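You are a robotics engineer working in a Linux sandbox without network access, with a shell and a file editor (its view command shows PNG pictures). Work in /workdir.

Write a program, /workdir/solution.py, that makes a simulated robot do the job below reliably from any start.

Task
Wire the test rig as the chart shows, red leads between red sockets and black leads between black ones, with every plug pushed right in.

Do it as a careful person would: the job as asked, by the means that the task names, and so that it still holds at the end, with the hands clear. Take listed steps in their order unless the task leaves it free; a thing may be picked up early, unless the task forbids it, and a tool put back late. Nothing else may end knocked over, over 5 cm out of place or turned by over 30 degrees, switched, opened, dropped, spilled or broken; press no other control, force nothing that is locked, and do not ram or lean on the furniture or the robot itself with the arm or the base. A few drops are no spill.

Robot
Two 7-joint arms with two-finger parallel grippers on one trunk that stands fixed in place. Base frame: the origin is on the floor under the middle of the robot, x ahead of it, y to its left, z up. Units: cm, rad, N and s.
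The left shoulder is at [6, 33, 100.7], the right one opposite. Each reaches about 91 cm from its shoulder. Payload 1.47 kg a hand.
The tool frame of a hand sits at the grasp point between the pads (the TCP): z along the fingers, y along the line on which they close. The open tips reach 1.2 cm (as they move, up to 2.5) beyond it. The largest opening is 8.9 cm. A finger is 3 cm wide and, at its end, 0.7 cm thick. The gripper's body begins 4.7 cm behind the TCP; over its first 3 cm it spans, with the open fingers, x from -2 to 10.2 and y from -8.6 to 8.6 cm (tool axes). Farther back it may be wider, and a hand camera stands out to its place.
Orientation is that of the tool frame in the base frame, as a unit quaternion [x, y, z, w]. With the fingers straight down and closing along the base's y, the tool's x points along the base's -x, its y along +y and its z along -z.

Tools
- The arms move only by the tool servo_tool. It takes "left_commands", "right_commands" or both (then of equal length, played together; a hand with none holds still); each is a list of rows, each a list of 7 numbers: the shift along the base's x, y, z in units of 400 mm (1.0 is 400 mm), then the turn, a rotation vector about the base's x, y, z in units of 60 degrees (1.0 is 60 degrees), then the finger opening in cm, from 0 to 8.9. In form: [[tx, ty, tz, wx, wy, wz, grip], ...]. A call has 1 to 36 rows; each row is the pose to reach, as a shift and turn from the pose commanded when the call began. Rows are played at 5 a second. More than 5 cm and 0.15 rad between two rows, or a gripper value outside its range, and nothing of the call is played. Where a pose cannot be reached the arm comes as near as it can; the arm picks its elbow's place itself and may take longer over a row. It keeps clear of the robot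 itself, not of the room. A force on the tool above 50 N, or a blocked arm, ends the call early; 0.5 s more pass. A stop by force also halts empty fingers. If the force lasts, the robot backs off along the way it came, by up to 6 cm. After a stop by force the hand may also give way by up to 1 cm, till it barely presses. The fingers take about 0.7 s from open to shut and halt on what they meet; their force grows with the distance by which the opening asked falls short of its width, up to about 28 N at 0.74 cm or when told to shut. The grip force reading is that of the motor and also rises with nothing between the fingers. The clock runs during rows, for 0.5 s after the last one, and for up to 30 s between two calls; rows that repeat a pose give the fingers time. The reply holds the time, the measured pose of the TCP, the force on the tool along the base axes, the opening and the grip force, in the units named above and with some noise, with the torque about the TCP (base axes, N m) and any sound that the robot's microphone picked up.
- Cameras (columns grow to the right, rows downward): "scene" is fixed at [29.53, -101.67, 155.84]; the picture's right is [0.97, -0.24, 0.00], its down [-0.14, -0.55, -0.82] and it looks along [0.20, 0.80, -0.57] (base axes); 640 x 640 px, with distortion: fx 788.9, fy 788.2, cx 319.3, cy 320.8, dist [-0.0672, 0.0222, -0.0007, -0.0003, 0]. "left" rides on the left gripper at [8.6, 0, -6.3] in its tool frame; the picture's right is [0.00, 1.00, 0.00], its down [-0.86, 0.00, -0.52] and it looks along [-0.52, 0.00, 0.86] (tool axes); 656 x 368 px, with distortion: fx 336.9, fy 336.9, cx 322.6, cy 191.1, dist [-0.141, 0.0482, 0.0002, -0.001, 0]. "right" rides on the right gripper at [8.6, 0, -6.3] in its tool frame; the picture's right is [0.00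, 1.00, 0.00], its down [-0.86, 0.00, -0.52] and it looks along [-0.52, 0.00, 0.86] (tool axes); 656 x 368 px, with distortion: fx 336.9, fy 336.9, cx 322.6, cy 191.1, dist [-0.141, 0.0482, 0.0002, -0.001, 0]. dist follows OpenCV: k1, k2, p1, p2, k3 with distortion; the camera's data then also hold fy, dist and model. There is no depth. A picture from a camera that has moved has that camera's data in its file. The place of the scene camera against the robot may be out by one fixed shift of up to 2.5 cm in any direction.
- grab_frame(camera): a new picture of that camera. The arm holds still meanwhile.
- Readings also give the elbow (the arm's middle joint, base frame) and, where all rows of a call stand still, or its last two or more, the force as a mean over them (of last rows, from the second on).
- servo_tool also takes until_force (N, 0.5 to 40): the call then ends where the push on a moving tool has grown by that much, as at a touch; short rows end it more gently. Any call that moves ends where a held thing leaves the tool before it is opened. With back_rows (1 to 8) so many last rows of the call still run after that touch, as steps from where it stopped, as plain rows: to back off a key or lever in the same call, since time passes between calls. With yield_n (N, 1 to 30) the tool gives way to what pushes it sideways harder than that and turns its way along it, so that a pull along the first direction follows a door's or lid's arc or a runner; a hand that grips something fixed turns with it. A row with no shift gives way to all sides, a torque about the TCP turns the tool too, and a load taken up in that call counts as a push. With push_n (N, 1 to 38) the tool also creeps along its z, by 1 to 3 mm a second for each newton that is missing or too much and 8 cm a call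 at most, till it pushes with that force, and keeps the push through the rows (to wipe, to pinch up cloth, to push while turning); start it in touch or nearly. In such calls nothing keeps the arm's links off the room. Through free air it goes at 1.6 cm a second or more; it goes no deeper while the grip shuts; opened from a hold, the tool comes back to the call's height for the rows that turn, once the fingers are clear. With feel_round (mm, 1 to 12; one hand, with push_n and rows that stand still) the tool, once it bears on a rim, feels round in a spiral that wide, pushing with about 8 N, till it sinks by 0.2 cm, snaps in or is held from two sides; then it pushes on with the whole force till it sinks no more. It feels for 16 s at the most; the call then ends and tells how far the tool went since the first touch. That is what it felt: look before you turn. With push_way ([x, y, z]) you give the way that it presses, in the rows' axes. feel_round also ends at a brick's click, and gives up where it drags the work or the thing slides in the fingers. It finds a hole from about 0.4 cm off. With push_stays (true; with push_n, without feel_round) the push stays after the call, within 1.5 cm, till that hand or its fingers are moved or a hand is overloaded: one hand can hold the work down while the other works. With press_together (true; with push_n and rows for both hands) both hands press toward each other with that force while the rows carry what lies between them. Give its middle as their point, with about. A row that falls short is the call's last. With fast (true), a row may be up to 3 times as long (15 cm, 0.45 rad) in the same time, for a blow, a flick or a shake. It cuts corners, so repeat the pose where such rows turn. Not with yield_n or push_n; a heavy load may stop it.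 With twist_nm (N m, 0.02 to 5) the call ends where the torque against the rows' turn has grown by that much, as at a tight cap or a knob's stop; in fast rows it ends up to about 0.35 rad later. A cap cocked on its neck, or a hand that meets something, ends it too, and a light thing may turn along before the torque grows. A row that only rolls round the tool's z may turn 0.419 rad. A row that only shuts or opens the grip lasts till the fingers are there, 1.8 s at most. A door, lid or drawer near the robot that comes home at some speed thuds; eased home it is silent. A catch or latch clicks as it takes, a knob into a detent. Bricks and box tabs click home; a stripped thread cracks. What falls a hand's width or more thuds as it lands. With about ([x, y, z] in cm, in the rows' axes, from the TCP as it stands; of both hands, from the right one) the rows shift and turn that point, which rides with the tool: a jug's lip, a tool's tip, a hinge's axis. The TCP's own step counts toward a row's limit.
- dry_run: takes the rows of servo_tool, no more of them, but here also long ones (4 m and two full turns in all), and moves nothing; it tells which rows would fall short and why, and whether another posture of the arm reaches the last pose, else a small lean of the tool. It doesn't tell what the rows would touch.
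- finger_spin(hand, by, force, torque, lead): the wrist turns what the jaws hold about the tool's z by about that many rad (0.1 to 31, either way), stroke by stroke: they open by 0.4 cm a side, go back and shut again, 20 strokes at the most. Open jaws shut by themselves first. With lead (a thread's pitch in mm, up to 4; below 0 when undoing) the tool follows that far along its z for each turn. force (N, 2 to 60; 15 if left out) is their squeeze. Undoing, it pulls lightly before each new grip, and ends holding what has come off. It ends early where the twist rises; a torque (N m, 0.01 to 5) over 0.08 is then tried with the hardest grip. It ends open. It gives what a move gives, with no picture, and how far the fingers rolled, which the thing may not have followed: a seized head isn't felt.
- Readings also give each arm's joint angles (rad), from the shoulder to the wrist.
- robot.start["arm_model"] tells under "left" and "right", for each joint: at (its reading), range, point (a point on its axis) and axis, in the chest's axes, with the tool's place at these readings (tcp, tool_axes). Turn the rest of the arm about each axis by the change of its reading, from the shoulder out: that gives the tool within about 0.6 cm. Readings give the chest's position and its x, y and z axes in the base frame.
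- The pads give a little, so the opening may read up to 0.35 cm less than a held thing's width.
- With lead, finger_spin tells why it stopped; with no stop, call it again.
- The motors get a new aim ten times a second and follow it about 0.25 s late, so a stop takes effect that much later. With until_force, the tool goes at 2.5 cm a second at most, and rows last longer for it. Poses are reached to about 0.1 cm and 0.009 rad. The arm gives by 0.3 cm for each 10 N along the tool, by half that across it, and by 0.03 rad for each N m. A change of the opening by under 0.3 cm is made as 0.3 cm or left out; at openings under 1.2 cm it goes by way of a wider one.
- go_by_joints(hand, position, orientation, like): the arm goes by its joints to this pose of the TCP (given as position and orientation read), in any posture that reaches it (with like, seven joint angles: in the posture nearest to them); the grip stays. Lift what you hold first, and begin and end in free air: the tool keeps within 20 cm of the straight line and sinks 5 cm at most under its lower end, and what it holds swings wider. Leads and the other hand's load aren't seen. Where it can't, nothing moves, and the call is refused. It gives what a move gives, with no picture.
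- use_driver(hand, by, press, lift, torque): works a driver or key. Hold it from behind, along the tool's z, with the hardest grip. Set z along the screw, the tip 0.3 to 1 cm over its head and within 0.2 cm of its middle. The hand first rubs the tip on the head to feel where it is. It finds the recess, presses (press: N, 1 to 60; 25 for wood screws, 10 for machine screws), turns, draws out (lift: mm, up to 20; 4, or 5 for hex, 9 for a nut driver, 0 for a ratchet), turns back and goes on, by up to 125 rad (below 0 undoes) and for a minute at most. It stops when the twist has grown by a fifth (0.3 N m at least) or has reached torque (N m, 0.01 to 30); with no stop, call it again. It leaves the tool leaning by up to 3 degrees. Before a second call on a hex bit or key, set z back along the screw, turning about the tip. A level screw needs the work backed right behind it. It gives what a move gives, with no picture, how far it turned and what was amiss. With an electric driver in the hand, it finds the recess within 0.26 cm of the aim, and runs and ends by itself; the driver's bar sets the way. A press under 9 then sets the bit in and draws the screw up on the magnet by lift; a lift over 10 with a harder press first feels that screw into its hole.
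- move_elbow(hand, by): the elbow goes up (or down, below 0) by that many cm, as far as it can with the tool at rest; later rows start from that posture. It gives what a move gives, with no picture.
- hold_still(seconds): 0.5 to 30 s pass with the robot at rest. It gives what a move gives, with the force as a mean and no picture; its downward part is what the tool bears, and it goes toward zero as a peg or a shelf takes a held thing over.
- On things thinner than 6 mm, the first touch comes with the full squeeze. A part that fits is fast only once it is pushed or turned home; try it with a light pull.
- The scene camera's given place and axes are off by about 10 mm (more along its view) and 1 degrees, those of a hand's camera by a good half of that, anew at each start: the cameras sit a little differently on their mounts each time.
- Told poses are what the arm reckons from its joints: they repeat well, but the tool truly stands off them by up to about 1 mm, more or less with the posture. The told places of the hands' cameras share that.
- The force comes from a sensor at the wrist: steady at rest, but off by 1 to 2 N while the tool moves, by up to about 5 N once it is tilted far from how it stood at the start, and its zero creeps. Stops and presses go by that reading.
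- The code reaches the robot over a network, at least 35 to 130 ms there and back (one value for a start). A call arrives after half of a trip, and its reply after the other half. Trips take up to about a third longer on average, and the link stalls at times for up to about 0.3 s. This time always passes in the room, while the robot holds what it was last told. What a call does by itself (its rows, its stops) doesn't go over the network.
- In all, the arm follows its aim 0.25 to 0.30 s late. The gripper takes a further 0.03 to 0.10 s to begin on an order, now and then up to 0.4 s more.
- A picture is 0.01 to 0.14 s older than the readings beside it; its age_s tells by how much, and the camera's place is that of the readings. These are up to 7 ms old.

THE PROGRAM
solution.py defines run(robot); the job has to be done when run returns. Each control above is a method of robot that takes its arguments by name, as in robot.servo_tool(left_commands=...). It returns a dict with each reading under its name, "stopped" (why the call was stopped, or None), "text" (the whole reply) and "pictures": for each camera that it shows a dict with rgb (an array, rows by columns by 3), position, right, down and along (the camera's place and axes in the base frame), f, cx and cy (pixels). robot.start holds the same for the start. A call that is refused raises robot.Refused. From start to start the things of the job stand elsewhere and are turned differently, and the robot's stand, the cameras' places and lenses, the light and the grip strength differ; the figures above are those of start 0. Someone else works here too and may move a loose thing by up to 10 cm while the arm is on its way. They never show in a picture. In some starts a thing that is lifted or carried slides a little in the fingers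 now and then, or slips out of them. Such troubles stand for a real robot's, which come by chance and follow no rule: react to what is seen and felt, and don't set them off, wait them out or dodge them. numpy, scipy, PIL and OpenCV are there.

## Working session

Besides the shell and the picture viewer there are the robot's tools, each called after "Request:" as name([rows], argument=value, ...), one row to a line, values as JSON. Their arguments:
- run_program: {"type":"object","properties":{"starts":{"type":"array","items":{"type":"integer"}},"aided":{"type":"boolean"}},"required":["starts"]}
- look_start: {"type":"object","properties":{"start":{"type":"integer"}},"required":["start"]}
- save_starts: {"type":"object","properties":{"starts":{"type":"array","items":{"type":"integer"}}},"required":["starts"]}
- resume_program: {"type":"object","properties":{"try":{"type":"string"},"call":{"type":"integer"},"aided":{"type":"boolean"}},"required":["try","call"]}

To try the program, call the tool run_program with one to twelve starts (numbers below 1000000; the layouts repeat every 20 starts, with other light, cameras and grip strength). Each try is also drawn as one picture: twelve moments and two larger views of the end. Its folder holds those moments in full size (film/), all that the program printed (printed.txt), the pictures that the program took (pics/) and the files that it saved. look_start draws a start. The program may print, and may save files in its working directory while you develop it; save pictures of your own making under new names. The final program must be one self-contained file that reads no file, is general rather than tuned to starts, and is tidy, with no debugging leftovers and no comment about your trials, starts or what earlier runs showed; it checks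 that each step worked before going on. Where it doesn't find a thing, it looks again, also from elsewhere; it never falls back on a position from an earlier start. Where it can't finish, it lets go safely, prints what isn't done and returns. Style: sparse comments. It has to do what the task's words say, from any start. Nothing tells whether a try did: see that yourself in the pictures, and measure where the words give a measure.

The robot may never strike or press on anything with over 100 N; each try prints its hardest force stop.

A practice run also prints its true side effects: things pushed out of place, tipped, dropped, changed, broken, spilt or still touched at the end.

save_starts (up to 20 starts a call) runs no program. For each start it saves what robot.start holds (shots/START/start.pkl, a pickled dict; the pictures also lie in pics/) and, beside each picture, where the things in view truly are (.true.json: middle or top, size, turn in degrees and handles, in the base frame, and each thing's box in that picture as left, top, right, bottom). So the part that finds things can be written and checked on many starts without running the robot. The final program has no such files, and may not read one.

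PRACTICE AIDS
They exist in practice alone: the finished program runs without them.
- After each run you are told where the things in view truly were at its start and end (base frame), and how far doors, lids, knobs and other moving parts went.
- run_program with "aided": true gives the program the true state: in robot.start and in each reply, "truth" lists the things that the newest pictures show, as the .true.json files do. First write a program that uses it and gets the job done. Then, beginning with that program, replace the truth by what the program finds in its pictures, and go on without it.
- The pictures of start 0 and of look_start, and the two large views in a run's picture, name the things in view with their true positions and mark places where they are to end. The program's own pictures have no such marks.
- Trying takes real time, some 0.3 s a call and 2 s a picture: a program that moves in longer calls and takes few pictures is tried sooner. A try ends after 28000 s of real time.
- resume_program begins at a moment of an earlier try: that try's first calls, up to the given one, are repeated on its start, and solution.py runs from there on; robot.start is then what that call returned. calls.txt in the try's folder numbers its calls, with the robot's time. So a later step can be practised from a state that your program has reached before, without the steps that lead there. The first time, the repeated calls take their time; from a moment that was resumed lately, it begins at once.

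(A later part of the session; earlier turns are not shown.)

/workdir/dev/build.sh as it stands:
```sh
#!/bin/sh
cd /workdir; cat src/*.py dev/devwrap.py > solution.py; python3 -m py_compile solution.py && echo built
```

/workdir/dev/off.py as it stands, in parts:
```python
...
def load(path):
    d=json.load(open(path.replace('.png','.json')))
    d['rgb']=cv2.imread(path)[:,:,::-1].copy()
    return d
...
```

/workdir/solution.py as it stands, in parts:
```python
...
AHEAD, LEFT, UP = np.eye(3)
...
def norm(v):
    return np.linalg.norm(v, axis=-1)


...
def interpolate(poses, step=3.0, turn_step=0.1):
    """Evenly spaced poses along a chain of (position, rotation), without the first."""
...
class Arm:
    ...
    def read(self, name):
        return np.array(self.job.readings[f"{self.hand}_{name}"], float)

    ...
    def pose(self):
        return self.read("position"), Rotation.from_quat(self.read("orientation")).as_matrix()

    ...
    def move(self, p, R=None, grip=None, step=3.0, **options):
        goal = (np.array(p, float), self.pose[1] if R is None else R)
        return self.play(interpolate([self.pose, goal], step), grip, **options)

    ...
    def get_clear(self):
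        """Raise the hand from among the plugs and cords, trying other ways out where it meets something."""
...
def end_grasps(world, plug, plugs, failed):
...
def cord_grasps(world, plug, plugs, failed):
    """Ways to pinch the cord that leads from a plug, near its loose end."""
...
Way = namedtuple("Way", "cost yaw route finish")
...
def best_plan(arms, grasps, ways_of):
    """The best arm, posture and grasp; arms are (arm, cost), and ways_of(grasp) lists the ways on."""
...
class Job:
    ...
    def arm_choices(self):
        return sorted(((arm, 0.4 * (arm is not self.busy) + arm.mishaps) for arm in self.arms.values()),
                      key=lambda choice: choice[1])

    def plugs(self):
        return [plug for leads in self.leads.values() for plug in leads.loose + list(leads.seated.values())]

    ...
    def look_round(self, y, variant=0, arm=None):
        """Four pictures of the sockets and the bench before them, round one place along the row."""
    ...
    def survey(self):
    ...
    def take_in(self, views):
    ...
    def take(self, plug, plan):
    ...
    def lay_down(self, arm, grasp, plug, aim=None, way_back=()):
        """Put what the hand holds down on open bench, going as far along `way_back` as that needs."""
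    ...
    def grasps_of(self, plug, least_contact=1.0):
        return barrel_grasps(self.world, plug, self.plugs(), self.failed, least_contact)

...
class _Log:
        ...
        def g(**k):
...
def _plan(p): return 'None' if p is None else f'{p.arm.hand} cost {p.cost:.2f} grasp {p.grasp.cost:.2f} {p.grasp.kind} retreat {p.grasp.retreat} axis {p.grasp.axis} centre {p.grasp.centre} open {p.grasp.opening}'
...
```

```bash
cd /workdir; cat src/60_arm.py; cat dev/devwrap.py; cat dev/tr.sh
```

```text
# ---------------------------------------------------------------- moving

class Trouble(Exception):
    """A step that did not work; the job takes another look and tries again."""


class Missing(Trouble):
    """Something was not found; the next look is taken from elsewhere."""


class Arm:
    def __init__(self, job, hand):
        self.job, self.hand, self.world = job, hand, job.world
        start = job.robot.start
        self.kin = Kinematics(start["arm_model"][hand], np.array(start["chest position"], float))
        self.mount = np.zeros(6)
        self.grip = float(np.clip(self.read("gripper_width"), 0, WIDE))
        self.other, self.parked, self.mishaps, self.bad_postures = None, self.q, 0, []

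    def read(self, name):
        return np.array(self.job.readings[f"{self.hand}_{name}"], float)

    @property
    def q(self):
        return self.read("joint angles")

    @property
    def pose(self):
        return self.read("position"), Rotation.from_quat(self.read("orientation")).as_matrix()

    @property
    def width(self):
        return float(self.read("gripper_width"))

    def look(self):
        picture = self.job.call("grab_frame", camera=self.hand)["pictures"][self.hand]
        return View(picture, self.mount, self.hand, self.width)

    def clearance(self, Q, planning=False):
        """For each posture, the room left round the links, round the hand, and to standing cords.

        In planning, the other arm is taken to be parked and the fingers to be nearly shut.
        """
        balls = self.kin.balls(Q.reshape(-1, 7), RELEASE if planning else self.grip)
        over_bench = self.world.bench_distance(balls) + np.where(np.arange(len(BALL_RADII)) < LINKS, -1.5, 0.4)
        room = np.min([self.world.upright_distance(balls), self.world.rig_distance(balls), over_bench], 0)
        for arm, girth in ((self, 6.5), (self.other, 12.5 if self.hand == "right" else 7.5)):
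            post = segment_distance(balls[:, 8:], arm.kin.shoulder - 30 * UP, arm.kin.shoulder + 3 * UP)
            room[:, 8:] = np.minimum(room[:, 8:], post - girth)
        theirs = cKDTree(self.other.kin.balls(self.other.parked if planning else self.other.q, WIDE)[0, :LINKS + 5])
        room = np.minimum(room, theirs.query(balls, distance_upper_bound=30)[0] - 7.5) - BALL_RADII
        bulky = slice(9, LINKS + len(BODY_BALLS) + 4)
        cords = self.world.cord_distance(balls[:, bulky]) - BALL_RADII[bulky]
        return [part.min(1).reshape(Q.shape[:-1]) for part in (room[:, :LINKS], room[:, LINKS:], cords)]

    def comfort(self, Q):
        """A cost that grows near joint limits and obstacles."""
        return 6 * np.maximum(0.55 - self.kin.margin(Q), 0) + 0.35 * np.maximum(5 - self.clearance(Q)[0], 0)

    def postures(self, p, R, planning=False):
        """Clear postures that reach the pose."""
        Q, ok = self.kin.solve(np.r_[self.q[None], self.kin.seeds(p)], p, R)
        for bad in self.bad_postures:
            ok &= np.abs(Q - bad).max(1) > 0.4
        Q = Q[ok & (self.kin.margin(Q) > 0.15)]
        if not len(Q):
            return Q
        links, hand, _ = self.clearance(Q, planning)
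        elbow = self.kin.forward(Q)[2][:, 3]
        Q = Q[(links > 1.2) & (hand > 0.3) & (elbow[:, 2] > self.kin.shoulder[2] + 3)]
        return Q[[i for i in range(len(Q)) if not (np.abs(Q[:i] - Q[i]).max(1) < 0.25).any()]]

    def rows(self, poses):
        p0, R0 = self.pose
        rows, last = [], np.zeros(3)
        for p, R in poses:
            w = turn_between(R0, R)
            last = min((w, w - 2 * np.pi * unit(w)), key=lambda option: norm(option - last))
            rows.append([*map(float, np.r_[(p - p0) / 40, last / (np.pi / 3)]), self.grip])
        return {f"{self.hand}_commands": rows}

    def can_follow(self, waypoints):
        """Ask the controller whether it would reach all of a path."""
        for size in np.arange(1, 6, 0.5):
            poses = interpolate([self.pose] + waypoints, 5 * size, 0.2 * size)
            if len(poses) <= 36:
                break
        try:
            return "fall short" not in self.job.robot.dry_run(**self.rows(poses))["text"]
        except self.job.robot.Refused:
            return True

    def play(self, poses, grip=None, **options):
        """Go through the poses; the reason is returned if the move was stopped."""
        if grip is not None:
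            self.grip = float(grip)
        for first in range(0, len(poses), 36):
            some = poses[first:first + 36]
            try:
                reply = self.job.call("servo_tool", **self.rows(some), **options)
            except self.job.robot.Refused as refusal:
                return str(refusal)
            if reply["stopped"]:
                return reply["stopped"]
            if norm(some[-1][0] - self.pose[0]) > 1.5:
                return "the arm fell short"
        return None

    def move(self, p, R=None, grip=None, step=3.0, **options):
        goal = (np.array(p, float), self.pose[1] if R is None else R)
        return self.play(interpolate([self.pose, goal], step), grip, **options)

    def feel_through(self, waypoints, force=5.0):
        """Go through waypoints; at a touch, stop and ease back. Legs are short, since tilt shifts the force's zero."""
        for p, R in interpolate([self.pose] + list(waypoints), 40.0, 0.7):
            before = self.pose
            stopped = self.move(p, R, step=1.5, until_force=force)
            if stopped:
                self.play(interpolate([self.pose, before], 0.5, 0.04)[:4], until_force=force)
                return stopped
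        return None

    def get_clear(self):
        """Raise the hand from among the plugs and cords, trying other ways out where it meets something."""
        for attempt in range(8):
            p, R = self.pose
            rise = self.world.bench + 17 - self.kin.balls(self.q, self.grip)[0, LINKS:, 2].min()
            if rise < 1.5:
                return
            asides = [0 * UP, -3 * R[:, 2], -4 * AHEAD, 3 * R[:, 1], -3 * R[:, 1], -8 * AHEAD, 2 * R[:, 2]]
            routes = [[(p + aside, R), (p + aside + rise * UP, R)] for aside in asides]
            safe = [route for route in routes if self.end_of(interpolate([self.pose] + route)) is not None] or routes
            self.feel_through(safe[attempt % len(safe)])

    def set_grip(self, grip):
        if grip != self.grip:
            self.play([self.pose], grip)

    def end_of(self, poses, hand_room=0.3):
        """The posture in which the tool path would end; None if it can't be followed safely."""
        path, ok = self.kin.follow(self.q[None], [p for p, _ in poses], [R for _, R in poses])
        path = np.r_[self.q[None], path[:, 0]]
        links, hand, cords = self.clearance(path)
        margin = self.kin.margin(path)
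        if (ok[0] and margin.min() > min(0.12, margin[0] - 0.02) and links.min() > min(1.0, links[0] - 0.2)
                and hand.min() > min(hand_room, hand[0] - 0.2) and cords.min() > min(0.5, cords[[0, -1]].min() - 1)):
            return path[-1]
        return None

    def joint_route(self, goal):
        """Joint waypoints to a posture that keep the hand well over the bench; None if none is found."""
        def rooms(Q):
            height = self.kin.balls(Q, self.grip)[:, LINKS:, 2] - self.world.bench
            return np.array([part.min() for part in self.clearance(Q)] + [height.min()])

        def clear(a, b):
            return (rooms(np.linspace(a, b, int(np.abs(b - a).max() / 0.08) + 2)) > need).all()

        ends = np.array([self.q, goal])
        need = np.minimum([1.5, 3.0, 1.5, 20.0], rooms(ends) - [0.3, 0.3, 0.5, 1.0])
        if clear(*ends):
            return ends
        random = np.random.default_rng(0)
        for spread in np.linspace(0.1, 0.8, 250):
            via = np.clip(ends.mean(0) + spread * random.normal(size=7), self.kin.low + 0.3, self.kin.high - 0.3)
            if (rooms(via[None]) > need).all() and clear(ends[0], via) and clear(via, ends[1]):
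                return np.array([ends[0], via, ends[1]])
        return None

    def hop(self, q):
        p, R = (x[0] for x in self.kin.forward(q)[:2])
        try:
            return not self.job.call("go_by_joints", hand=self.hand, position=p.tolist(), like=q.tolist(),
                                     orientation=Rotation.from_matrix(R).as_quat().tolist())["stopped"]
        except self.job.robot.Refused:
            return False

    def take_posture(self, goal):
        """Go to a posture in short hops, and plan anew where the controller takes another one on the way."""
        for _ in range(3):
            route = self.joint_route(goal)
            if route is None:
                break
            hops = []
            for a, b in zip(route[:-1], route[1:]):
                count = int(np.max(np.abs(b - a) / [0.55, 0.45, 0.55, 0.45, 0.9, 0.7, 1.8])) + 1
                hops += list(np.linspace(a, b, count + 1)[1:])
            for q in hops:
                before = self.q
                if not self.hop(q) or np.abs(self.q - q)[:4].max() > 0.7:
                    self.hop(before)
                    return False
                if q is hops[-1]:
                    return True
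                if np.abs(self.q - q).max() > 0.3:
                    break
        return False

    def go(self, poses):
        """Bring the empty hand to the handiest of some poses in free air; False if it reaches none."""
        lines = []
        for rank, (p, R) in enumerate(poses):
            angle = norm(turn_between(self.pose[1], R))
            if angle < 2.0:
                line = interpolate([self.pose, (p, R)], 4.0, 0.13)
                end = self.end_of(line, 2.5)
                if end is not None:
                    lines.append((self.comfort(end[None])[0] + 0.4 * angle + 0.12 * rank, line))
        lines.sort(key=lambda option: option[0])
        if lines and lines[0][0] < 1.8:
            return self.play(lines[0][1]) is None
        found = [(rank, q) for rank, (p, R) in enumerate(poses) for q in self.postures(p, R)]
        if found:
            ranks, Q = map(np.array, zip(*found))
            cost = (self.comfort(Q) + 0.4 * norm(Q - self.q) + 0.12 * ranks
                    + 0.5 * np.abs(Q[:, 4]) + 0.3 * np.abs(Q[:, 2]))
            start = self.q
            if any(self.take_posture(q) for q in Q[np.argsort(cost)[:3]]):
                return True
            if np.abs(self.q - start).max() > 0.02:
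                return False
        return bool(lines) and self.play(lines[0][1]) is None

    def look_from(self, eye, target, yaws=(0, 0.4, -0.4, 0.8, -0.8, 1.3, -1.3)):
        """A picture of `target` from `eye`, its top toward one of the yaws; None if out of reach."""
        eye = np.array(eye, float)
        along = unit(np.asarray(target, float) - eye)
        rotations = [frame(along, np.cross(along, heading(yaw))) @ CAMERA_AXES.T for yaw in yaws]
        return self.look() if self.go([(eye - R @ CAMERA_PLACE, R) for R in rotations]) else None

    def park(self):
        """Hold the hand high over the shoulder, out of the other arm's way."""
        p = self.kin.shoulder + [38, -1 if self.hand == "left" else -8, 36]
        poses = [(p, turn(roll * ahead) @ frame(ahead, UP)) for ahead in [unit([1, 0, -0.6])] for roll in (0, 0.8, -0.8)]
        if norm(self.pose[0] - p) > 2 and self.go(poses):
            self.parked = self.q

# ---- development only
import time as _time, pickle as _pickle, sys as _sys, os as _os, glob as _glob
np.set_printoptions(precision=2, suppress=True, linewidth=220)
class _Log:
    def __init__(s, robot):
        s.r = robot; s.start = robot.start; s.Refused = robot.Refused; s.n = 0; s.t0 = _time.time()
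    def __getattr__(s, name):
        f = getattr(s.r, name)
        def g(**k):
            try: r = f(**k)
            except s.Refused as e:
                print('  # refused', name, e); raise
            s.n += 1
            if name == 'grab_frame' and r.get('truth'): _Log.truths.append(r['truth'])
            if name == 'dry_run':
                print(f'  #{s.n} dry', r['text'][-230:] if 'short' in r['text'] else 'ok'); return r
            h = k.get('hand') or k.get('camera') or ('left' if 'left_commands' in k else 'right')
            if name == 'grab_frame':
                fs = sorted(_glob.glob('pics/*.png'))
                print(f'  #{s.n} look {h} {_os.path.basename(fs[-1]) if fs else ""}')
                _Log.pics += 1
            else:
                ex = {a: b for a, b in k.items() if not a.endswith('commands') and a not in ('hand', 'position', 'orientation', 'like', 'push_way')}
                print(f"  #{s.n} {name[:5]} {h} n{len(k.get(h + '_commands', []))} {ex or ''} t{r['time']} real{_time.time() - s.t0:.0f} p{r[h + '_position']} F{r[h + '_contact_force']} w{r[h + '_gripper_width']} q{np.array(r[h + '_joint angles'])}",
                      ('dq %.2f' % np.abs(np.array(k['like']) - r[h + '_joint angles']).max()) if 'like' in k else '', (r['stopped'] or '')[:110],
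                      [l for l in r['text'].split('\n') if ':' not in l or l.split(':')[0].startswith(('sound', 'heard', 'feel'))] or '')
            return r
        return g
_Log.pics = 0; _Log.truths = []; _Log.job = None
def _verdict(robot):
    if not _Log.truths: return ''
    _Log.truths.append(robot.grab_frame(camera='scene')['truth'])
    S = _Log.job.world.sockets; out = []; heights = {}
    def where(t):
        k = min(S, key=lambda k: norm(S[k][:2] - t['centre'][:2]))
        return k if norm(S[k][:2] - t['centre'][:2]) < 1.0 and t['tilt'] < 10 else None
    for T in _Log.truths[-14:]:
        for t in T:
            if 'plug' in t['name'] and where(t): heights[where(t)] = t['centre'][2] - {'OUT': 81.3, 'WOOFER': 82.8, 'TWEETER': 82.8}.get(where(t)[0], 80.8)
    T = _Log.truths[-1]; n = 0
    for i, t in enumerate(T[:-2]):
        if 'plug' not in t['name'] and 'plug' in T[i + 1]['name'] and 'plug' in T[i + 2]['name']:
            a, b = where(T[i + 1]), where(T[i + 2]); n += 1
            if not (a and b and PARTNER[a[0]] == b[0] and a[1] == b[1] == t['name'].split()[0]): out.append(f'BAD {a} {b}')
    if n < 5: out.append(f'only {n} leads listed')
    out += [f'HIGH {k} {v:.1f}' for k, v in heights.items() if v > 0.15]
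    return f'verdict {out or "ok"} heights known {len(heights)}'
def _p(p): return 'None' if p is None else f'{p.colour[0]}{p.centre}{p.axis}{p.score:.2f}'
def _plan(p): return 'None' if p is None else f'{p.arm.hand} cost {p.cost:.2f} grasp {p.grasp.cost:.2f} {p.grasp.kind} retreat {p.grasp.retreat} axis {p.grasp.axis} centre {p.grasp.centre} open {p.grasp.opening}'
def _draw(v, plugs):
    im = v.rgb.copy()
    P = lambda x: np.clip(v.project(np.array(x))[0], -2000, 2000).round().astype(np.int32)
    for k, p in enumerate(plugs):
        if p.cord is not None:
            uv = P(p.cord); uv = uv[uv[:, 0] > -900]
            for q in uv: cv2.circle(im, tuple(q), 1, (0, 255, 255) if p.colour == 'red' else (0, 255, 0), -1)
        a = P([p.centre - p.axis * 1.35, p.centre + p.axis * 1.35, p.tip])
        if (a > -900).all():
            cv2.line(im, tuple(a[0]), tuple(a[1]), (255, 255, 255), 1); cv2.circle(im, tuple(a[2]), 3, (0, 0, 255), 1)
    return im
_seen = [0]
def dev(what, *a):
    if what == 'survey':
        job = _Log.job = a[0]
        print('SURVEY', a[1:], job.world.bench, job.left.mount, job.right.mount)
        _pickle.dump(dict(sockets=dict(job.world.sockets), wall=job.world.wall, mounts={h: x.mount for h, x in job.arms.items()}), open('state.pkl', 'wb'))
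    elif what == 'seen':
        job, views = a; _seen[0] += 1
        print('SEEN', _seen[0], 'views', len(views), 'bench %.2f' % job.world.bench)
        for L in job.leads.values():
            ends = L.open_ends() + L.loose
            for i, p in enumerate(ends):
                print('     ', i, p.port or '', _p(p), 'mate', ends.index(p.mate) if p.mate in ends else None, '%.1f' % p.surety, 'cord', None if p.cord is None else len(p.cord), 'gap %.1f' % job.world.rig_distance(p.centre), 'UNDER' if any(t.port is None for t in p.under) else '')
        ims = [_draw(v, job.plugs()) for v in views[-8:]]
        if len(ims) % 2: ims.append(ims[0] * 0)
        cv2.imwrite(f'seen{_seen[0]:02d}.jpg', np.vstack([np.hstack(ims[i:i + 2]) for i in range(0, len(ims), 2)])[:, :, ::-1])
        _pickle.dump(dict(leads={c: (L.loose, L.seated) for c, L in job.leads.items()} and {c: [dict(centre=p.centre, axis=p.axis, port=p.port, score=p.score, cord=p.cord, id=id(p), mate=id(p.mate)) for p in L.loose + list(L.seated.values())] for c, L in job.leads.items()},
                          q={h: x.q for h, x in job.arms.items()}, parked={h: x.parked for h, x in job.arms.items()}, bench=job.world.bench, sockets=dict(job.world.sockets)), open(f'seen{_seen[0]:02d}.pkl', 'wb'))
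    elif what == 'arch': print('ARCH', a[0].colour, a[0].port, [(e.port or _p(e), round(v[0], 2)) for e, v in a[2].items()], 'OK' if a[1] in a[2] else 'NOT FOLLOWED')
    elif what == 'near': print('NEAR', _p(a[0]), '->', _p(a[1]))
    elif what == 'plan': print('PLAN', a[1], _p(a[0]), _plan(a[2]))
    elif what == 'track':
        if a[1] > a[2] + 0.08: print('TRACK', list(a[0].local)[0][0], '%.2f %.2f' % a[1:3], a[3], '%.3f' % a[4], 'MOVED' if a[1] >= max(0.44, a[2] + (0.1 if norm(a[3]) < 1.5 and abs(a[4]) < 0.1 else 0.25)) else '')
    elif what == 'option': print('   option %.2f' % a[0], a[2], _p(a[1]), _plan(a[3])[:60])
    elif what == 'shift': print('SHIFT', _p(a[0]), _plan(a[1]))
    elif what == 'pushed': print('PUSHED %.2f' % a[1], a[2])
    elif what == 'covered':
        if len(a[1]) >= 2 and max(a[1]) < 0.65: print('COVERED', a[0], np.array(a[1]))
    elif what == 'touch': print('TOUCH', bool(a[0]), np.array(a[1:]))
    else: print(what.upper(), *[np.round(x, 2) if isinstance(x, (float, np.ndarray)) else x for x in a])
_run = run
def run(robot):
    out = _sys.stdout
    _sys.stdout = open('log.txt', 'w', buffering=1)
    try:
        _run(_Log(robot))
    finally:
        _sys.stdout = out
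        L = open('log.txt').read().splitlines()
        print(_verdict(robot), 'pushes', sum(l.startswith('PUSHED') for l in L), 'shifts', sum(l.startswith('SHIFT') for l in L), 'strokes', sum(l.startswith('STROKE') for l in L), 'leant', sum('leant' in l for l in L), 'troubles', sum(l.startswith(('OUT-', 'LOW-', 'HIGH-')) for l in L), *[l for l in L if l.startswith('Not done')])
#!/bin/sh
# compact list of plans and troubles
awk '/^  #[0-9]/{n=$1; if ($0 ~ /leant/) printf " LEANT%s", n} /^PLAN/{printf "\n%s %s %s %s:", n, $2, substr($3,1,1), ($0 ~ /left cost/ ? "L":"R")} /^SHIFT/{printf "\n%s shift %s %s %s:", n, substr($2,1,1), ($0 ~ /left cost/ ? "L":"R"), ($0 ~ / cord /?"cord":($0 ~ / ends /?"ends":"barrel"))} /^PUSHED/{printf " %s%s", $2, ($3=="True"?"!":"")} /^PULLED/{printf " pull%s", $2} /^STROKE/{printf "~"} /^(OUT-|LOW-|HIGH-)/{sub(/^[^:]*: /,""); printf " [%s %s]", n, substr($0,1,52)} /^(The |Not done)/{printf " [%s]", $0} /^SEEN/{printf " s%s", $2} END{print ""}' runs/$1/log.txt
```

```bash
cd /workdir; sh dev/tr.sh 027_start136; ls runs/027_start136 | head -60; cat dev/pick.py; cat dev/off.py; ls runs
```

```text
 s1
#21 TWEETER r R: 1.63! s2
#54 HIGH r R: 1.69! s3
#86 WOOFER b R: 1.76! s4
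#119 LOW b R: 1.70! s5
#154 TWEETER b R: 1.71! s6
#192 shift b R ends: s7
#231 shift b R ends: s8
#271 shift b R ends: s9
#305 HIGH b R: 1.57! s10
#337 WOOFER r R: 1.56! s11
#370 shift r L ends: s12
#397 LOW r R: 1.61! s13
#433 IN r L: 1.58! s14
#473 OUT r L: 1.77! s15
#509 shift b L ends: s16
#537 IN b L: 1.70! s17
#571 shift b L cord: [#578 the fingers closed to 0.0 cm, which is not the width] s18
#589 shift b L cord: [#595 the fingers closed to 0.0 cm, which is not the width] s19
#606 shift b L cord: [#613 the fingers closed to 0.0 cm, which is not the width] s20
#624 shift b L cord: [#631 the fingers closed to 0.0 cm, which is not the width] s21
#643 shift b L cord: [#649 the fingers closed to 0.0 cm, which is not the width] s22
#660 OUT b L: [#689 a plug could not be carried to its socket (stopped i] s23
#700 OUT b L: [#738 a plug could not be carried to its socket (stopped i] s24
#750 shift b L ends: s25
#778 shift b L barrel: s26
#804 OUT b L: [#825 a plug could not be carried to its socket (stopped i] s27
#836 OUT b R: [#861 a plug could not be carried to its socket (stopped i] s28
#872 OUT b L: [#894 a plug could not be carried to its socket (stopped i] s29
#905 OUT b R: [#928 a plug could not be carried to its socket (stopped i] s30
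#939 OUT b L: [#961 a plug could not be carried to its socket (stopped i] s31
#972 OUT b L: [#994 a plug could not be carried to its socket (stopped i] s32
#1005 OUT b L: [#1027 a plug could not be carried to its socket (stopped i] s33 s34 s35 [Not done: the black lead from OUT to IN.]
calls.txt
film
film.png
log.txt
pics
printed.txt
seen01.jpg
seen01.pkl
seen02.jpg
seen02.pkl
seen03.jpg
seen03.pkl
seen04.jpg
seen04.pkl
seen05.jpg
seen05.pkl
seen06.jpg
seen06.pkl
seen07.jpg
seen07.pkl
seen08.jpg
seen08.pkl
seen09.jpg
seen09.pkl
seen10.jpg
seen10.pkl
seen11.jpg
seen11.pkl
seen12.jpg
seen12.pkl
seen13.jpg
seen13.pkl
seen14.jpg
seen14.pkl
seen15.jpg
seen15.pkl
seen16.jpg
seen16.pkl
seen17.jpg
seen17.pkl
seen18.jpg
seen18.pkl
seen19.jpg
seen19.pkl
seen20.jpg
seen20.pkl
seen21.jpg
seen21.pkl
seen22.jpg
seen22.pkl
seen23.jpg
seen23.pkl
seen24.jpg
seen24.pkl
seen25.jpg
seen25.pkl
seen26.jpg
seen26.pkl
seen27.jpg
seen27.pkl
import sys,cv2,numpy as np
# pick.py out run n:k n:k ... : k-th tile of seenN
out,run=sys.argv[1:3]; ims=[]
for a in sys.argv[3:]:
    n,k=map(int,a.split(':')); im=cv2.imread(f'runs/{run}/seen{n:02d}.jpg'); t=im[368*(k//2):368*(k//2+1),656*(k%2):656*(k%2+1)].copy()
    cv2.putText(t,a,(3,14),0,0.5,(0,255,255)); ims.append(t)
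if len(ims)%2: ims.append(ims[0]*0)
cv2.imwrite(out,np.vstack([np.hstack(ims[i:i+2]) for i in range(0,len(ims),2)]))
import glob,pickle,time,json,sys,os
for f in sorted(glob.glob('/workdir/src/*.py')): exec(compile(open(f).read(),f,'exec'))
def dev(*a): pass
np.set_printoptions(precision=2,suppress=True,linewidth=200)
def load(path):
    d=json.load(open(path.replace('.png','.json')))
    d['rgb']=cv2.imread(path)[:,:,::-1].copy()
    return d
def loadrun(run):
    st=pickle.load(open(f'{run}/state.pkl','rb'))
    w=World(); w.wall=max(st.get('wall',0),st['sockets']['OUT','red'][1]+17)
    w.set_rig(st['sockets'],[mkview(f,st) for f in looks(run,1)] if os.path.exists(f'{run}/seen01.pkl') else [])
    return st,w
def mkview(f,st,opening=8.9):
    h='left' if 'left' in os.path.basename(f) else 'right'
    v=View(load(f),st['mounts'][h],h,opening); v.name=os.path.basename(f); return v
def draw(v,plugs=(),paths=(),w=None):
    im=v.rgb.copy()
    P=lambda x:np.clip(v.project(np.array(x))[0],-2000,2000).round().astype(np.int32)
    for k,p in enumerate(paths):
        if p is not None and len(p):
            uv=P(p); uv=uv[uv[:,0]>-900]
            if len(uv): cv2.polylines(im,[uv],False,[(0,255,255),(0,255,0),(255,0,255),(255,255,0),(80,120,255),(255,160,0)][k%6],1)
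    for p in plugs:
        a=P([p.centre-p.axis*1.35,p.centre+p.axis*1.35,p.tip])
        if (a>-900).all():
            cv2.line(im,tuple(a[0]),tuple(a[1]),(0,255,0),1); cv2.circle(im,tuple(a[2]),3,(0,0,255),1)
            cv2.putText(im,'%.2f'%p.score,tuple(a[2]+4),0,0.35,(255,255,255))
    if w:
        for m,ax,lo,hi in [(b.middle,b.axes,b.low,b.high) for b in w.units]:
            for z in (0,lo[2]):
                uv=P(m+np.array([[lo[0],lo[1],z],[hi[0],lo[1],z],[hi[0],hi[1],z],[lo[0],hi[1],z]])@ax.T)
                for q in uv: cv2.circle(im,tuple(q),2,(0,255,255),-1)
    cv2.putText(im,getattr(v,'name',''),(3,12),0,0.4,(255,255,0))
    return im
def save(ims,out,cols=2):
    ims=list(ims)
    while len(ims)%cols: ims.append(ims[0]*0)
    cv2.imwrite(out,np.vstack([np.hstack(ims[i:i+cols]) for i in range(0,len(ims),cols)])[:,:,::-1])
def looks(run,n):
    """Picture files that fed SEEN n."""
    L=open(f'{run}/log.txt').read().splitlines()
    i=[k for k,l in enumerate(L) if l.startswith(f'SEEN {n} ')][0]
    c=int(L[i].split()[3])
    return [f'{run}/pics/'+l.split()[-1] for l in L[:i] if ' look ' in l][-min(c,8):]
class _Fake:
    class Refused(Exception): pass
    def __init__(s,S): s.start=pickle.load(open(f'/workdir/shots/{S%20}/start.pkl','rb'))
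def setq(job,h,q):
    a=job.arms[h]; p,R=(x[0] for x in a.kin.forward(q)[:2])
    job.readings.update({f'{h}_joint angles':q,f'{h}_position':p,f'{h}_orientation':Rotation.from_matrix(R).as_quat()})
def offjob(run,n):
    """A job in the state of SEEN n of a run."""
    S=int(run.split('start')[-1]); job=Job(_Fake(S)); st,w=loadrun(run)
    job.world.__dict__.update(w.__dict__); w=job.world
    d=pickle.load(open(f'{run}/seen{n:02d}.pkl','rb'))
    if 'sockets' in d:
        w.wall=st['wall']
        for b in w.units:
            pl=np.array([d['sockets'][k] for k in b.local]); side=pl[0]-pl[-1]; b.put(pl.mean(0),np.arctan2(-side[0],side[1])); w.sockets.update(b.sockets())
    for h in HANDS: setq(job,h,d['q'][h]); job.arms[h].parked=d['parked'][h]; job.arms[h].mount[:]=st['mounts'][h]
    for c,L in d['leads'].items():
        by={}
        for e in L:
            p=Plug(c,e['centre'],e['axis'],e['score']); job.leads[c].loose.append(p); by[e.get('id')]=p
            if e['port']: job.leads[c].seat(p,e['port'])
            p.cord=e['cord']
        for e in L:
            if 'id' in e: by[e['id']].mate=by.get(e['mate']); by[e['id']].surety=3
    w.arches=np.concatenate([np.zeros((0,3))]+[p.cord for p in job.plugs() if p.port and p.cord is not None])
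    return job,st
def pp(p): return 'None' if p is None else f'{p.colour[0]}{p.centre}{p.axis}{p.score:.2f}'
def pg(g): return f'{g.kind} {g.cost:.2f} retreat {g.retreat} axis {g.axis} centre {g.centre} open {g.opening} trail {g.trail:.0f}'
def pplan(p): return 'None' if p is None else f'{p.arm.hand} cost {p.cost:.2f} {pg(p.grasp)}'
002_start2
003_start2
004_start0
004_start1
004_start7
005_start2
006_start0
006_start1
006_start2
006_start3
006_start4
006_start5
006_start6
006_start7
006_start8
006_start9
007_start10
007_start11
007_start12
007_start13
007_start14
007_start15
007_start16
007_start17
007_start18
007_start19
008_start2
008_start5
009_start2
010_start5
011_start5
012_start5
013_start0
013_start2
013_start5
013_start7
014_start7
015_start7
016_start100
016_start101
016_start103
016_start104
016_start106
016_start107
016_start108
016_start109
016_start110
016_start111
016_start112
016_start113
017_start103
018_start103
019_start103
020_start103
021_start103
022_start103
023_start103
024_start103
025_start103
025_start104
026_start101
026_start102
026_start105
026_start107
026_start108
026_start109
026_start113
026_start114
026_start115
026_start117
026_start118
026_start119
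027_start101
027_start108
027_start114
027_start115
027_start120
027_start123
027_start124
027_start126
027_start130
027_start131
027_start132
027_start136
028_start101
029_start136
```

View /workdir/runs/027_start136/seen01.jpg

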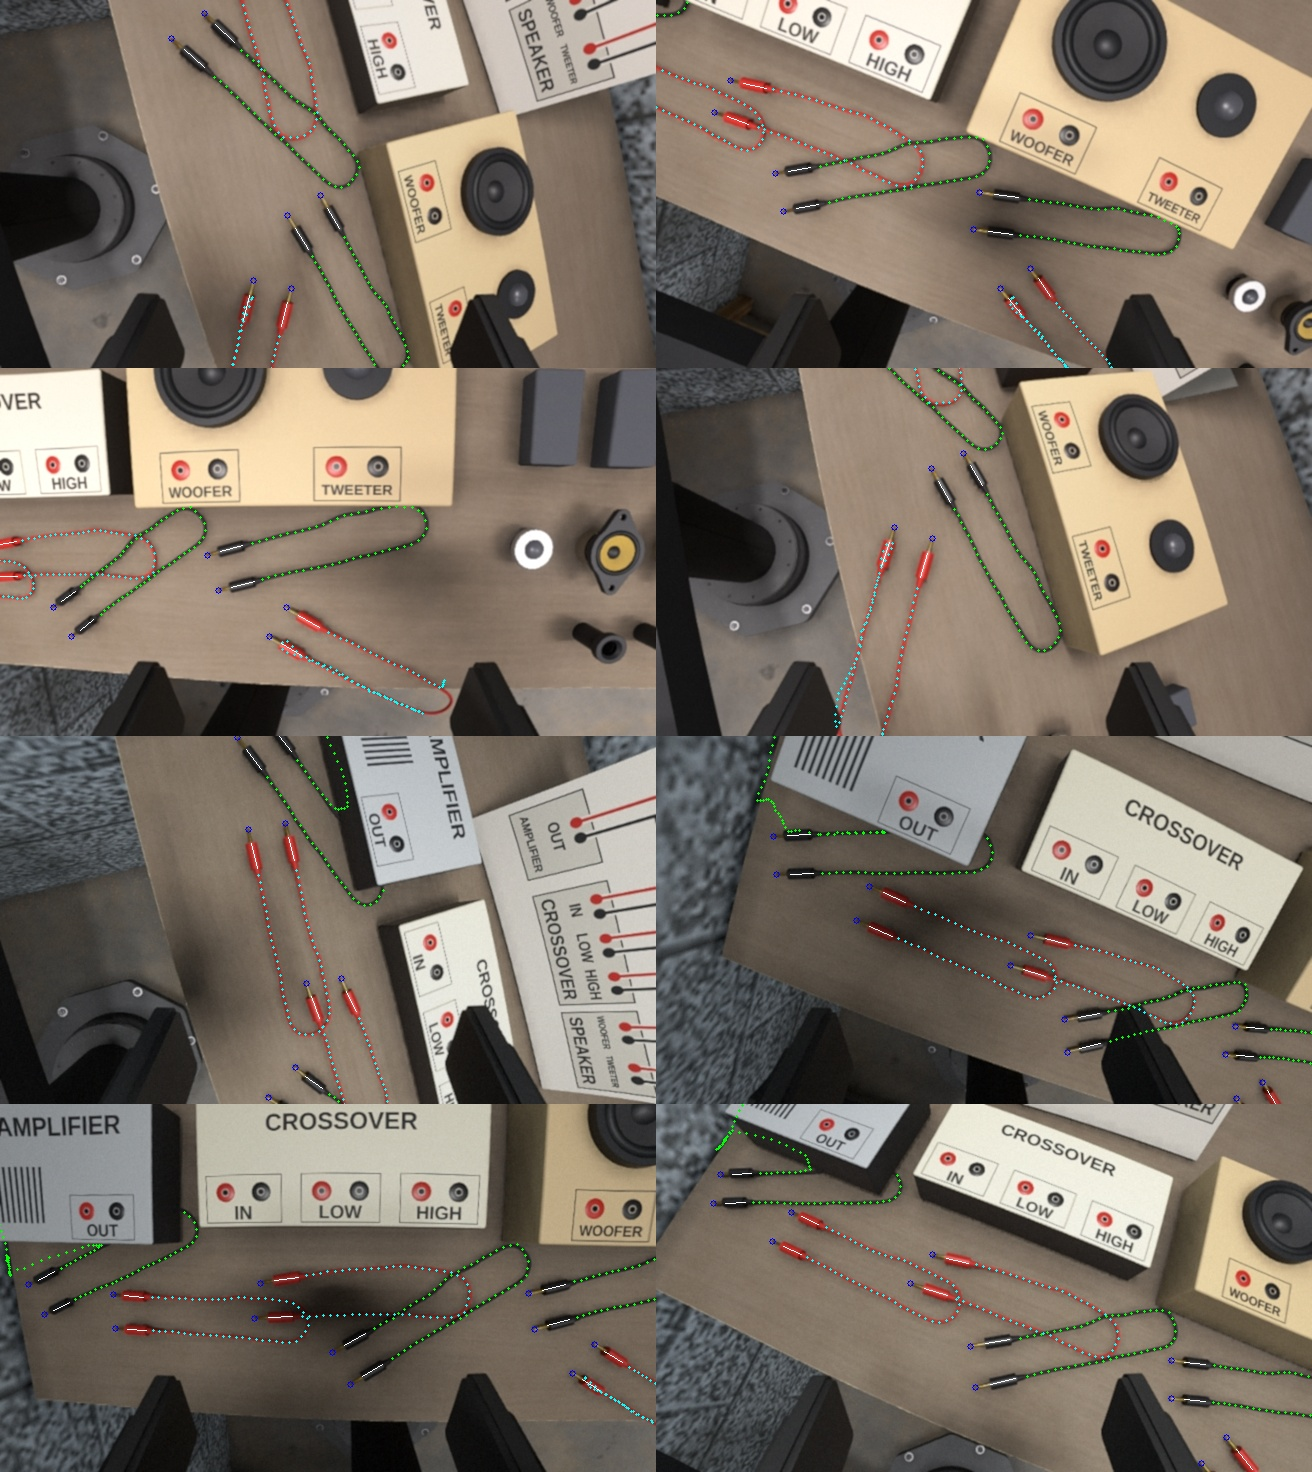

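```bash
cd /workdir; cat dev/probe_low.py; grep -A16 '^SEEN 1 ' runs/027_start136/log.txt | cut -c1-150; python3 -c "
import pickle,numpy as np
np.set_printoptions(precision=1,suppress=True)
d=pickle.load(open('runs/027_start136/seen01.pkl','rb'))
print(d['sockets'])
for e in d['leads']['black']:
    if e['centre'][1]>30: print(e['centre'],e['cord'][::2].tolist().__len__(), e['cord'][::3])
"; python3 -c "
import json
for t in json.load(open('/workdir/shots/16/pics/000_scene.true.json'))[:8] if isinstance(json.load(open('/workdir/shots/16/pics/000_scene.true.json')),list) else [json.load(open('/workdir/shots/16/pics/000_scene.true.json'))]: print(str(t)[:400])
"; cat src/10_geometry.py | sed -n 1,88p
```

```text
def _run(robot):
    job = Job(robot); w = job.world
    views = job.find_sockets(); w.wall = 53.5; dev('survey', job, 53.5)
    a = job.use(job.right)
    for eye, target in (([w.row - 30, 12, 74.7], [58, 33, 74.2]), ([w.row - 29, 5, 74.4], [58, 12, 74.2])):
        along = unit(np.subtract(target, eye))
        R = frame(along, np.cross(UP, along)) @ CAMERA_AXES.T
        p = np.array(eye) - R @ CAMERA_PLACE
        print('pose', p, R[:, 2], a.go([(p + 16 * UP, R)]))
        print(a.move(p, R, until_force=3)); a.look()
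        a.move(p + 1.5 * UP, R); a.look()
        a.move(p + 16 * UP, R)
    print('done', file=_sys.stderr)
_verdict = lambda robot: ''
SEEN 1 views 10 bench 74.08
      0  r[ 40.07 -18.85  74.68][ 0.51  0.86 -0.02]0.95 mate 1 1.6 cord 55 gap 16.5 
      1  r[ 43.68 -20.97  74.69][ 0.51  0.86 -0.03]0.93 mate 0 1.6 cord 24 gap 12.9 
      2  r[46.07 36.13 74.79][ 0.03  1.   -0.02]0.92 mate 3 7.1 cord 51 gap 10.4 
      3  r[50.25 35.99 74.81][ 0.04  1.   -0.05]0.91 mate 2 7.1 cord 51 gap 6.3 
      4  r[52.43 17.49 74.74][-0.16  0.99 -0.02]0.84 mate 5 7.0 cord 51 gap 5.4 UNDER
      5  r[48.08 18.24 74.78][-0.06  1.   -0.02]0.84 mate 4 7.0 cord 51 gap 9.7 UNDER
      0  b[ 47.8  -13.53  74.64][-0.26  0.96  0.02]0.89 mate 1 6.3 cord 51 gap 8.7 
      1  b[ 51.85 -12.45  74.63][-0.26  0.97  0.01]0.89 mate 0 6.3 cord 51 gap 4.7 
      2  b[41.9   7.69 74.66][-0.56  0.83  0.05]0.88 mate 4 6.4 cord 51 gap 15.9 
      3  b[48.81 46.76 74.62][-0.38  0.93  0.01]0.87 mate 5 1.6 cord 28 gap 8.1 
      4  b[45.61  9.8  74.65][-0.52  0.85  0.02]0.87 mate 2 6.4 cord 51 gap 12.2 
      5  b[52.7  48.28 74.7 ][-0.38  0.92  0.02]0.82 mate 3 1.6 cord 55 gap 4.3 
   option 1.03 TWEETER r[ 43.68 -20.97  74.69][ 0.51  0.86 -0.03]0.93 right cost 2.28 grasp 0.00 barrel retreat [0.02 0.03 1.  ] a
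   option 1.53 TWEETER r[ 40.07 -18.85  74.68][ 0.51  0.86 -0.02]0.95 right cost 5.79 grasp 3.50 barrel retreat [0.01 0.02 1.  ] a
PLAN TWEETER r[ 43.68 -20.97  74.69][ 0.51  0.86 -0.03]0.93 right cost 2.28 grasp 0.00 barrel retreat [0.02 0.03 1.  ] axis [-0.98  0.    0.18] centre
  #22 servo left n11  t64.7 real438 p[43.93, 31.9, 136.69] F[0.8, -0.5, 0.5] w8.88 q[ 0.06 -0.8  -0.01  2.05 -0.06  0.86  0.06]   
{('OUT', 'red'): array([59.9, 36.7, 80.4]), ('OUT', 'black'): array([59.8, 33.3, 80.4]), ('IN', 'red'): array([61.2, 22.2, 79.8]), ('IN', 'black'): array([61.2, 18.8, 79.8]), ('LOW', 'red'): array([61.2, 13.2, 79.8]), ('LOW', 'black'): array([61.2,  9.8, 79.8]), ('HIGH', 'red'): array([61.2,  4.3, 79.8]), ('HIGH', 'black'): array([61.2,  0.9, 79.8]), ('WOOFER', 'red'): array([ 59.9, -10.7,  81.9]), ('WOOFER', 'black'): array([ 59.9, -14.1,  81.9]), ('TWEETER', 'red'): array([ 60. , -24.2,  81.9]), ('TWEETER', 'black'): array([ 60. , -27.6,  81.9])}
[48.8 46.8 74.6] 14 [[49.8 44.4 74.6]
 [50.7 42.2 74.6]
 [51.5 40.  74.3]
 [52.3 37.8 74.3]
 [53.3 35.6 74.2]
 [54.2 33.3 74.3]
 [55.  31.1 74.4]
 [56.  28.9 74.4]
 [58.  27.7 74.3]
 [59.9 29.  74.6]]
[52.7 48.3 74.7] 28 [[53.7 46.  74.6]
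 [54.6 43.8 74.6]
 [55.5 41.5 74.5]
 [56.4 39.4 75.2]
 [56.5 38.6 77.5]
 [56.1 39.1 79.7]
 [55.4 40.6 81.5]
 [54.5 42.4 82.8]
 [54.  44.6 82.5]
 [53.8 46.4 81. ]
 [54.4 48.1 79.4]
 [54.9 49.9 77.9]
 [55.3 51.6 76.4]
 [54.7 53.5 75. ]
 [56.1 54.2 74.3]
 [58.4 53.7 74.9]
 [60.7 53.5 75.6]
 [63.  53.3 76.2]
 [65.3 53.1 76.5]]
{'time_s': 0.0, 'things': [{'name': 'red test lead', 'centre': [47.7, 23.9, 74.3], 'corners': [[45.7, 15.7, 74.2], [48.9, 15.7, 74.2], [50.1, 33.7, 74.6], [45.9, 33.8, 74.6]], 'top_z': 74.6, 'box': [271, 286, 323, 332]}, {'name': 'red banana plug', 'centre': [46.0, 36.4, 74.6], 'size': [1.3, 1.3, 5.5], 'yaw': 84.0, 'tilt': 90, 'foot_top_z': [74.0, 75.3], 'box': [263, 278, 274, 291]}, {'name': 'red
import itertools
from collections import namedtuple

import cv2
import numpy as np
from scipy import ndimage
from scipy.optimize import least_squares
from scipy.spatial import cKDTree
from scipy.spatial.transform import Rotation

HANDS = ("left", "right")
COLOURS = ("red", "black")
PORTS = ("OUT", "IN", "LOW", "HIGH", "WOOFER", "TWEETER")
CHART = (("OUT", "IN"), ("LOW", "WOOFER"), ("HIGH", "TWEETER"))
PARTNER = {**dict(CHART), **{b: a for a, b in CHART}}

BARREL_R, BARREL_L, PIN_R, PIN_L, SLEEVE_R, SLEEVE_L = 0.65, 2.8, 0.2, 1.6, 0.3, 1.1
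SOCKET_R, PAIR_GAP = 0.9, 3.4
FINGER_TIP, FINGER_HALF, WIDE, RELEASE = 2.52, 1.5, 8.9, 1.9

AHEAD, LEFT, UP = np.eye(3)
CAMERA_PLACE = np.array([8.6, 0.0, -6.3])
CAMERA_AXES = np.array([[0.0, -0.8557, -0.5175], [1.0, 0.0, 0.0], [0.0, -0.5175, 0.8557]])


# ---------------------------------------------------------------- geometry

def norm(v):
    return np.linalg.norm(v, axis=-1)


def unit(v):
    v = np.asarray(v, float)
    return v / np.maximum(norm(v), 1e-9)[..., None]


def heading(yaw):
    return np.array([np.cos(yaw), np.sin(yaw), 0.0])


def turn(rotvec):
    return Rotation.from_rotvec(rotvec).as_matrix()


def turn_between(R0, R1):
    """The rotation vector that takes R0 to R1."""
    M = R1 @ np.swapaxes(R0, -1, -2)
    sine = 0.5 * np.stack([M[..., 2, 1] - M[..., 1, 2], M[..., 0, 2] - M[..., 2, 0], M[..., 1, 0] - M[..., 0, 1]], -1)
    angle = np.arctan2(norm(sine), 0.5 * (np.trace(M, axis1=-2, axis2=-1) - 1))
    if np.any(angle > 3.1):
        return Rotation.from_matrix(M).as_rotvec()
    return sine / np.sinc(angle / np.pi)[..., None]


def frame(z, x):
    z = unit(z)
    x = unit(x - z * np.dot(x, z))
    return np.column_stack([x, np.cross(z, x), z])


def across(axis):
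    """Two unit vectors square to each axis."""
    helper = np.where(np.abs(axis[..., 2:]) < 0.9, UP, AHEAD)
    u = unit(np.cross(axis, helper))
    return u, np.cross(axis, u)


def box_distance(points, low, high):
    d = np.maximum(np.asarray(low) - points, points - np.asarray(high))
    return norm(np.maximum(d, 0)) + np.minimum(d.max(-1), 0)


def segment_distance(points, a, b):
    t = np.clip((points - a) @ (b - a) / max(np.dot(b - a, b - a), 1e-9), 0, 1)
    return norm(points - a - t[..., None] * (b - a))


def interpolate(poses, step=3.0, turn_step=0.1):
    """Evenly spaced poses along a chain of (position, rotation), without the first."""
    out = []
    for (p0, R0), (p1, R1) in zip(poses[:-1], poses[1:]):
        w = turn_between(R0, R1)
        n = int(max(1, np.ceil(norm(p1 - p0) / step), np.ceil(norm(w) / turn_step)))
        f = np.arange(1, n + 1)[:, None] / n
        out += zip(p0 + f * (p1 - p0), turn(f * w) @ R0)
    return out
```

Request:
save_starts(starts=[16,36,56,76])

```text
shots/16: start.pkl, pics/000_scene.true.json, pics/000_right.true.json, pics/000_left.true.json
shots/36: start.pkl, pics/000_scene.true.json, pics/000_right.true.json, pics/000_left.true.json
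shots/56: start.pkl, pics/000_scene.true.json, pics/000_right.true.json, pics/000_left.true.json
shots/76: start.pkl, pics/000_scene.true.json, pics/000_right.true.json, pics/000_left.true.json
```

```bash
cd /workdir; python3 -c "
import pickle
for s in (16,36,56,76):
    d=pickle.load(open(f'shots/{s}/start.pkl','rb')); print(s,d['pictures']['scene']['f'])
"
cat > dev/probe_tug.py <<'E'
def _boxes(robot):
    T = robot.grab_frame(camera='scene')['truth']
    return [(t['name'][:4], t['centre'], t.get('yaw'), t.get('tilt')) for t in T if t['name'].startswith(('ampl', 'cross', 'speak', 'loud'))]
def _run(robot):
    job = Job(robot); w = job.world; job.survey()
    fs = FS
    k = int(np.argmin(np.abs(np.array(fs) - robot.start['pictures']['scene']['f'])))
    P = lambda *a: (print(*a), print(*a, file=_sys.stderr))
    L = job.leads['black'].loose
    inner, outer = (min(L, key=lambda p: norm(p.centre[:2] - c)) for c in ([52.7, 48.3], [48.8, 46.8]))
    plug, kind, line = EXPS[k]
    plug = dict(inner=inner, outer=outer)[plug]
    P('EXP', k, EXPS[k], _boxes(robot))
    if kind == 'cord':
        grasps = sorted(cord_grasps(w, plug, job.plugs(), []), key=lambda g: norm(g.p[:2] - [54, 33.5]) + g.cost * 0.1)[:3]
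    elif kind == 'ends': grasps = end_grasps(w, plug, job.plugs(), [])[:4]
    else: grasps = job.grasps_of(plug, 0.6)[:4]
    plan = best_plan(job.arm_choices(), grasps, lambda g: [Way(0, 0, [(g.p + 2 * g.retreat, g.R)], [(np.r_[line[-1], g.p[2] + 2], g.R)])])
    P(_plan(plan))
    job.take(plug, plan); a = plan.arm
    a.move(a.pose[0] + 1.5 * UP); f0 = a.read('contact_force')
    for goal in line:
        p, R = a.pose; goal = np.r_[goal, p[2]]
        out = []
        for q, _ in interpolate([(p, R), (goal, R)], 1.0):
            s = a.move(q, step=0.5, until_force=12); f = a.read('contact_force') - f0
            out.append(f'{norm(f):.1f}' + ('!' if s else ''))
            if norm(f) > 16 or a.width < 0.1: break
        P(a.pose[0], a.width, ' '.join(out), f, _boxes(robot))
    job.lay_down(a, plan.grasp, plug); a.get_clear(); job.take_in(job.look_round(33))
_verdict = lambda robot: ''
EXPS = [('outer', 'barrel', [(42, 44), (35, 44)]), ('outer', 'cord', [(47, 30), (40, 27)]), ('inner', 'ends', [(46, 42), (40, 36), (36, 30)]), ('inner', 'barrel', [(47, 38), (45, 28), (42, 20)])]
E
sh dev/build.sh; cat dev/probe_tug.py >> solution.py; python3 -c "
import pickle
print('FS =',[pickle.load(open(f'shots/{s}/start.pkl','rb'))['pictures']['scene']['f'] for s in (16,36,56,76)])" >> solution.py; tail -1 solution.py
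```

```text
16 653.5
36 577.2
56 595.5
76 788.9
built
FS = [653.5, 577.2, 595.5, 788.9]
```

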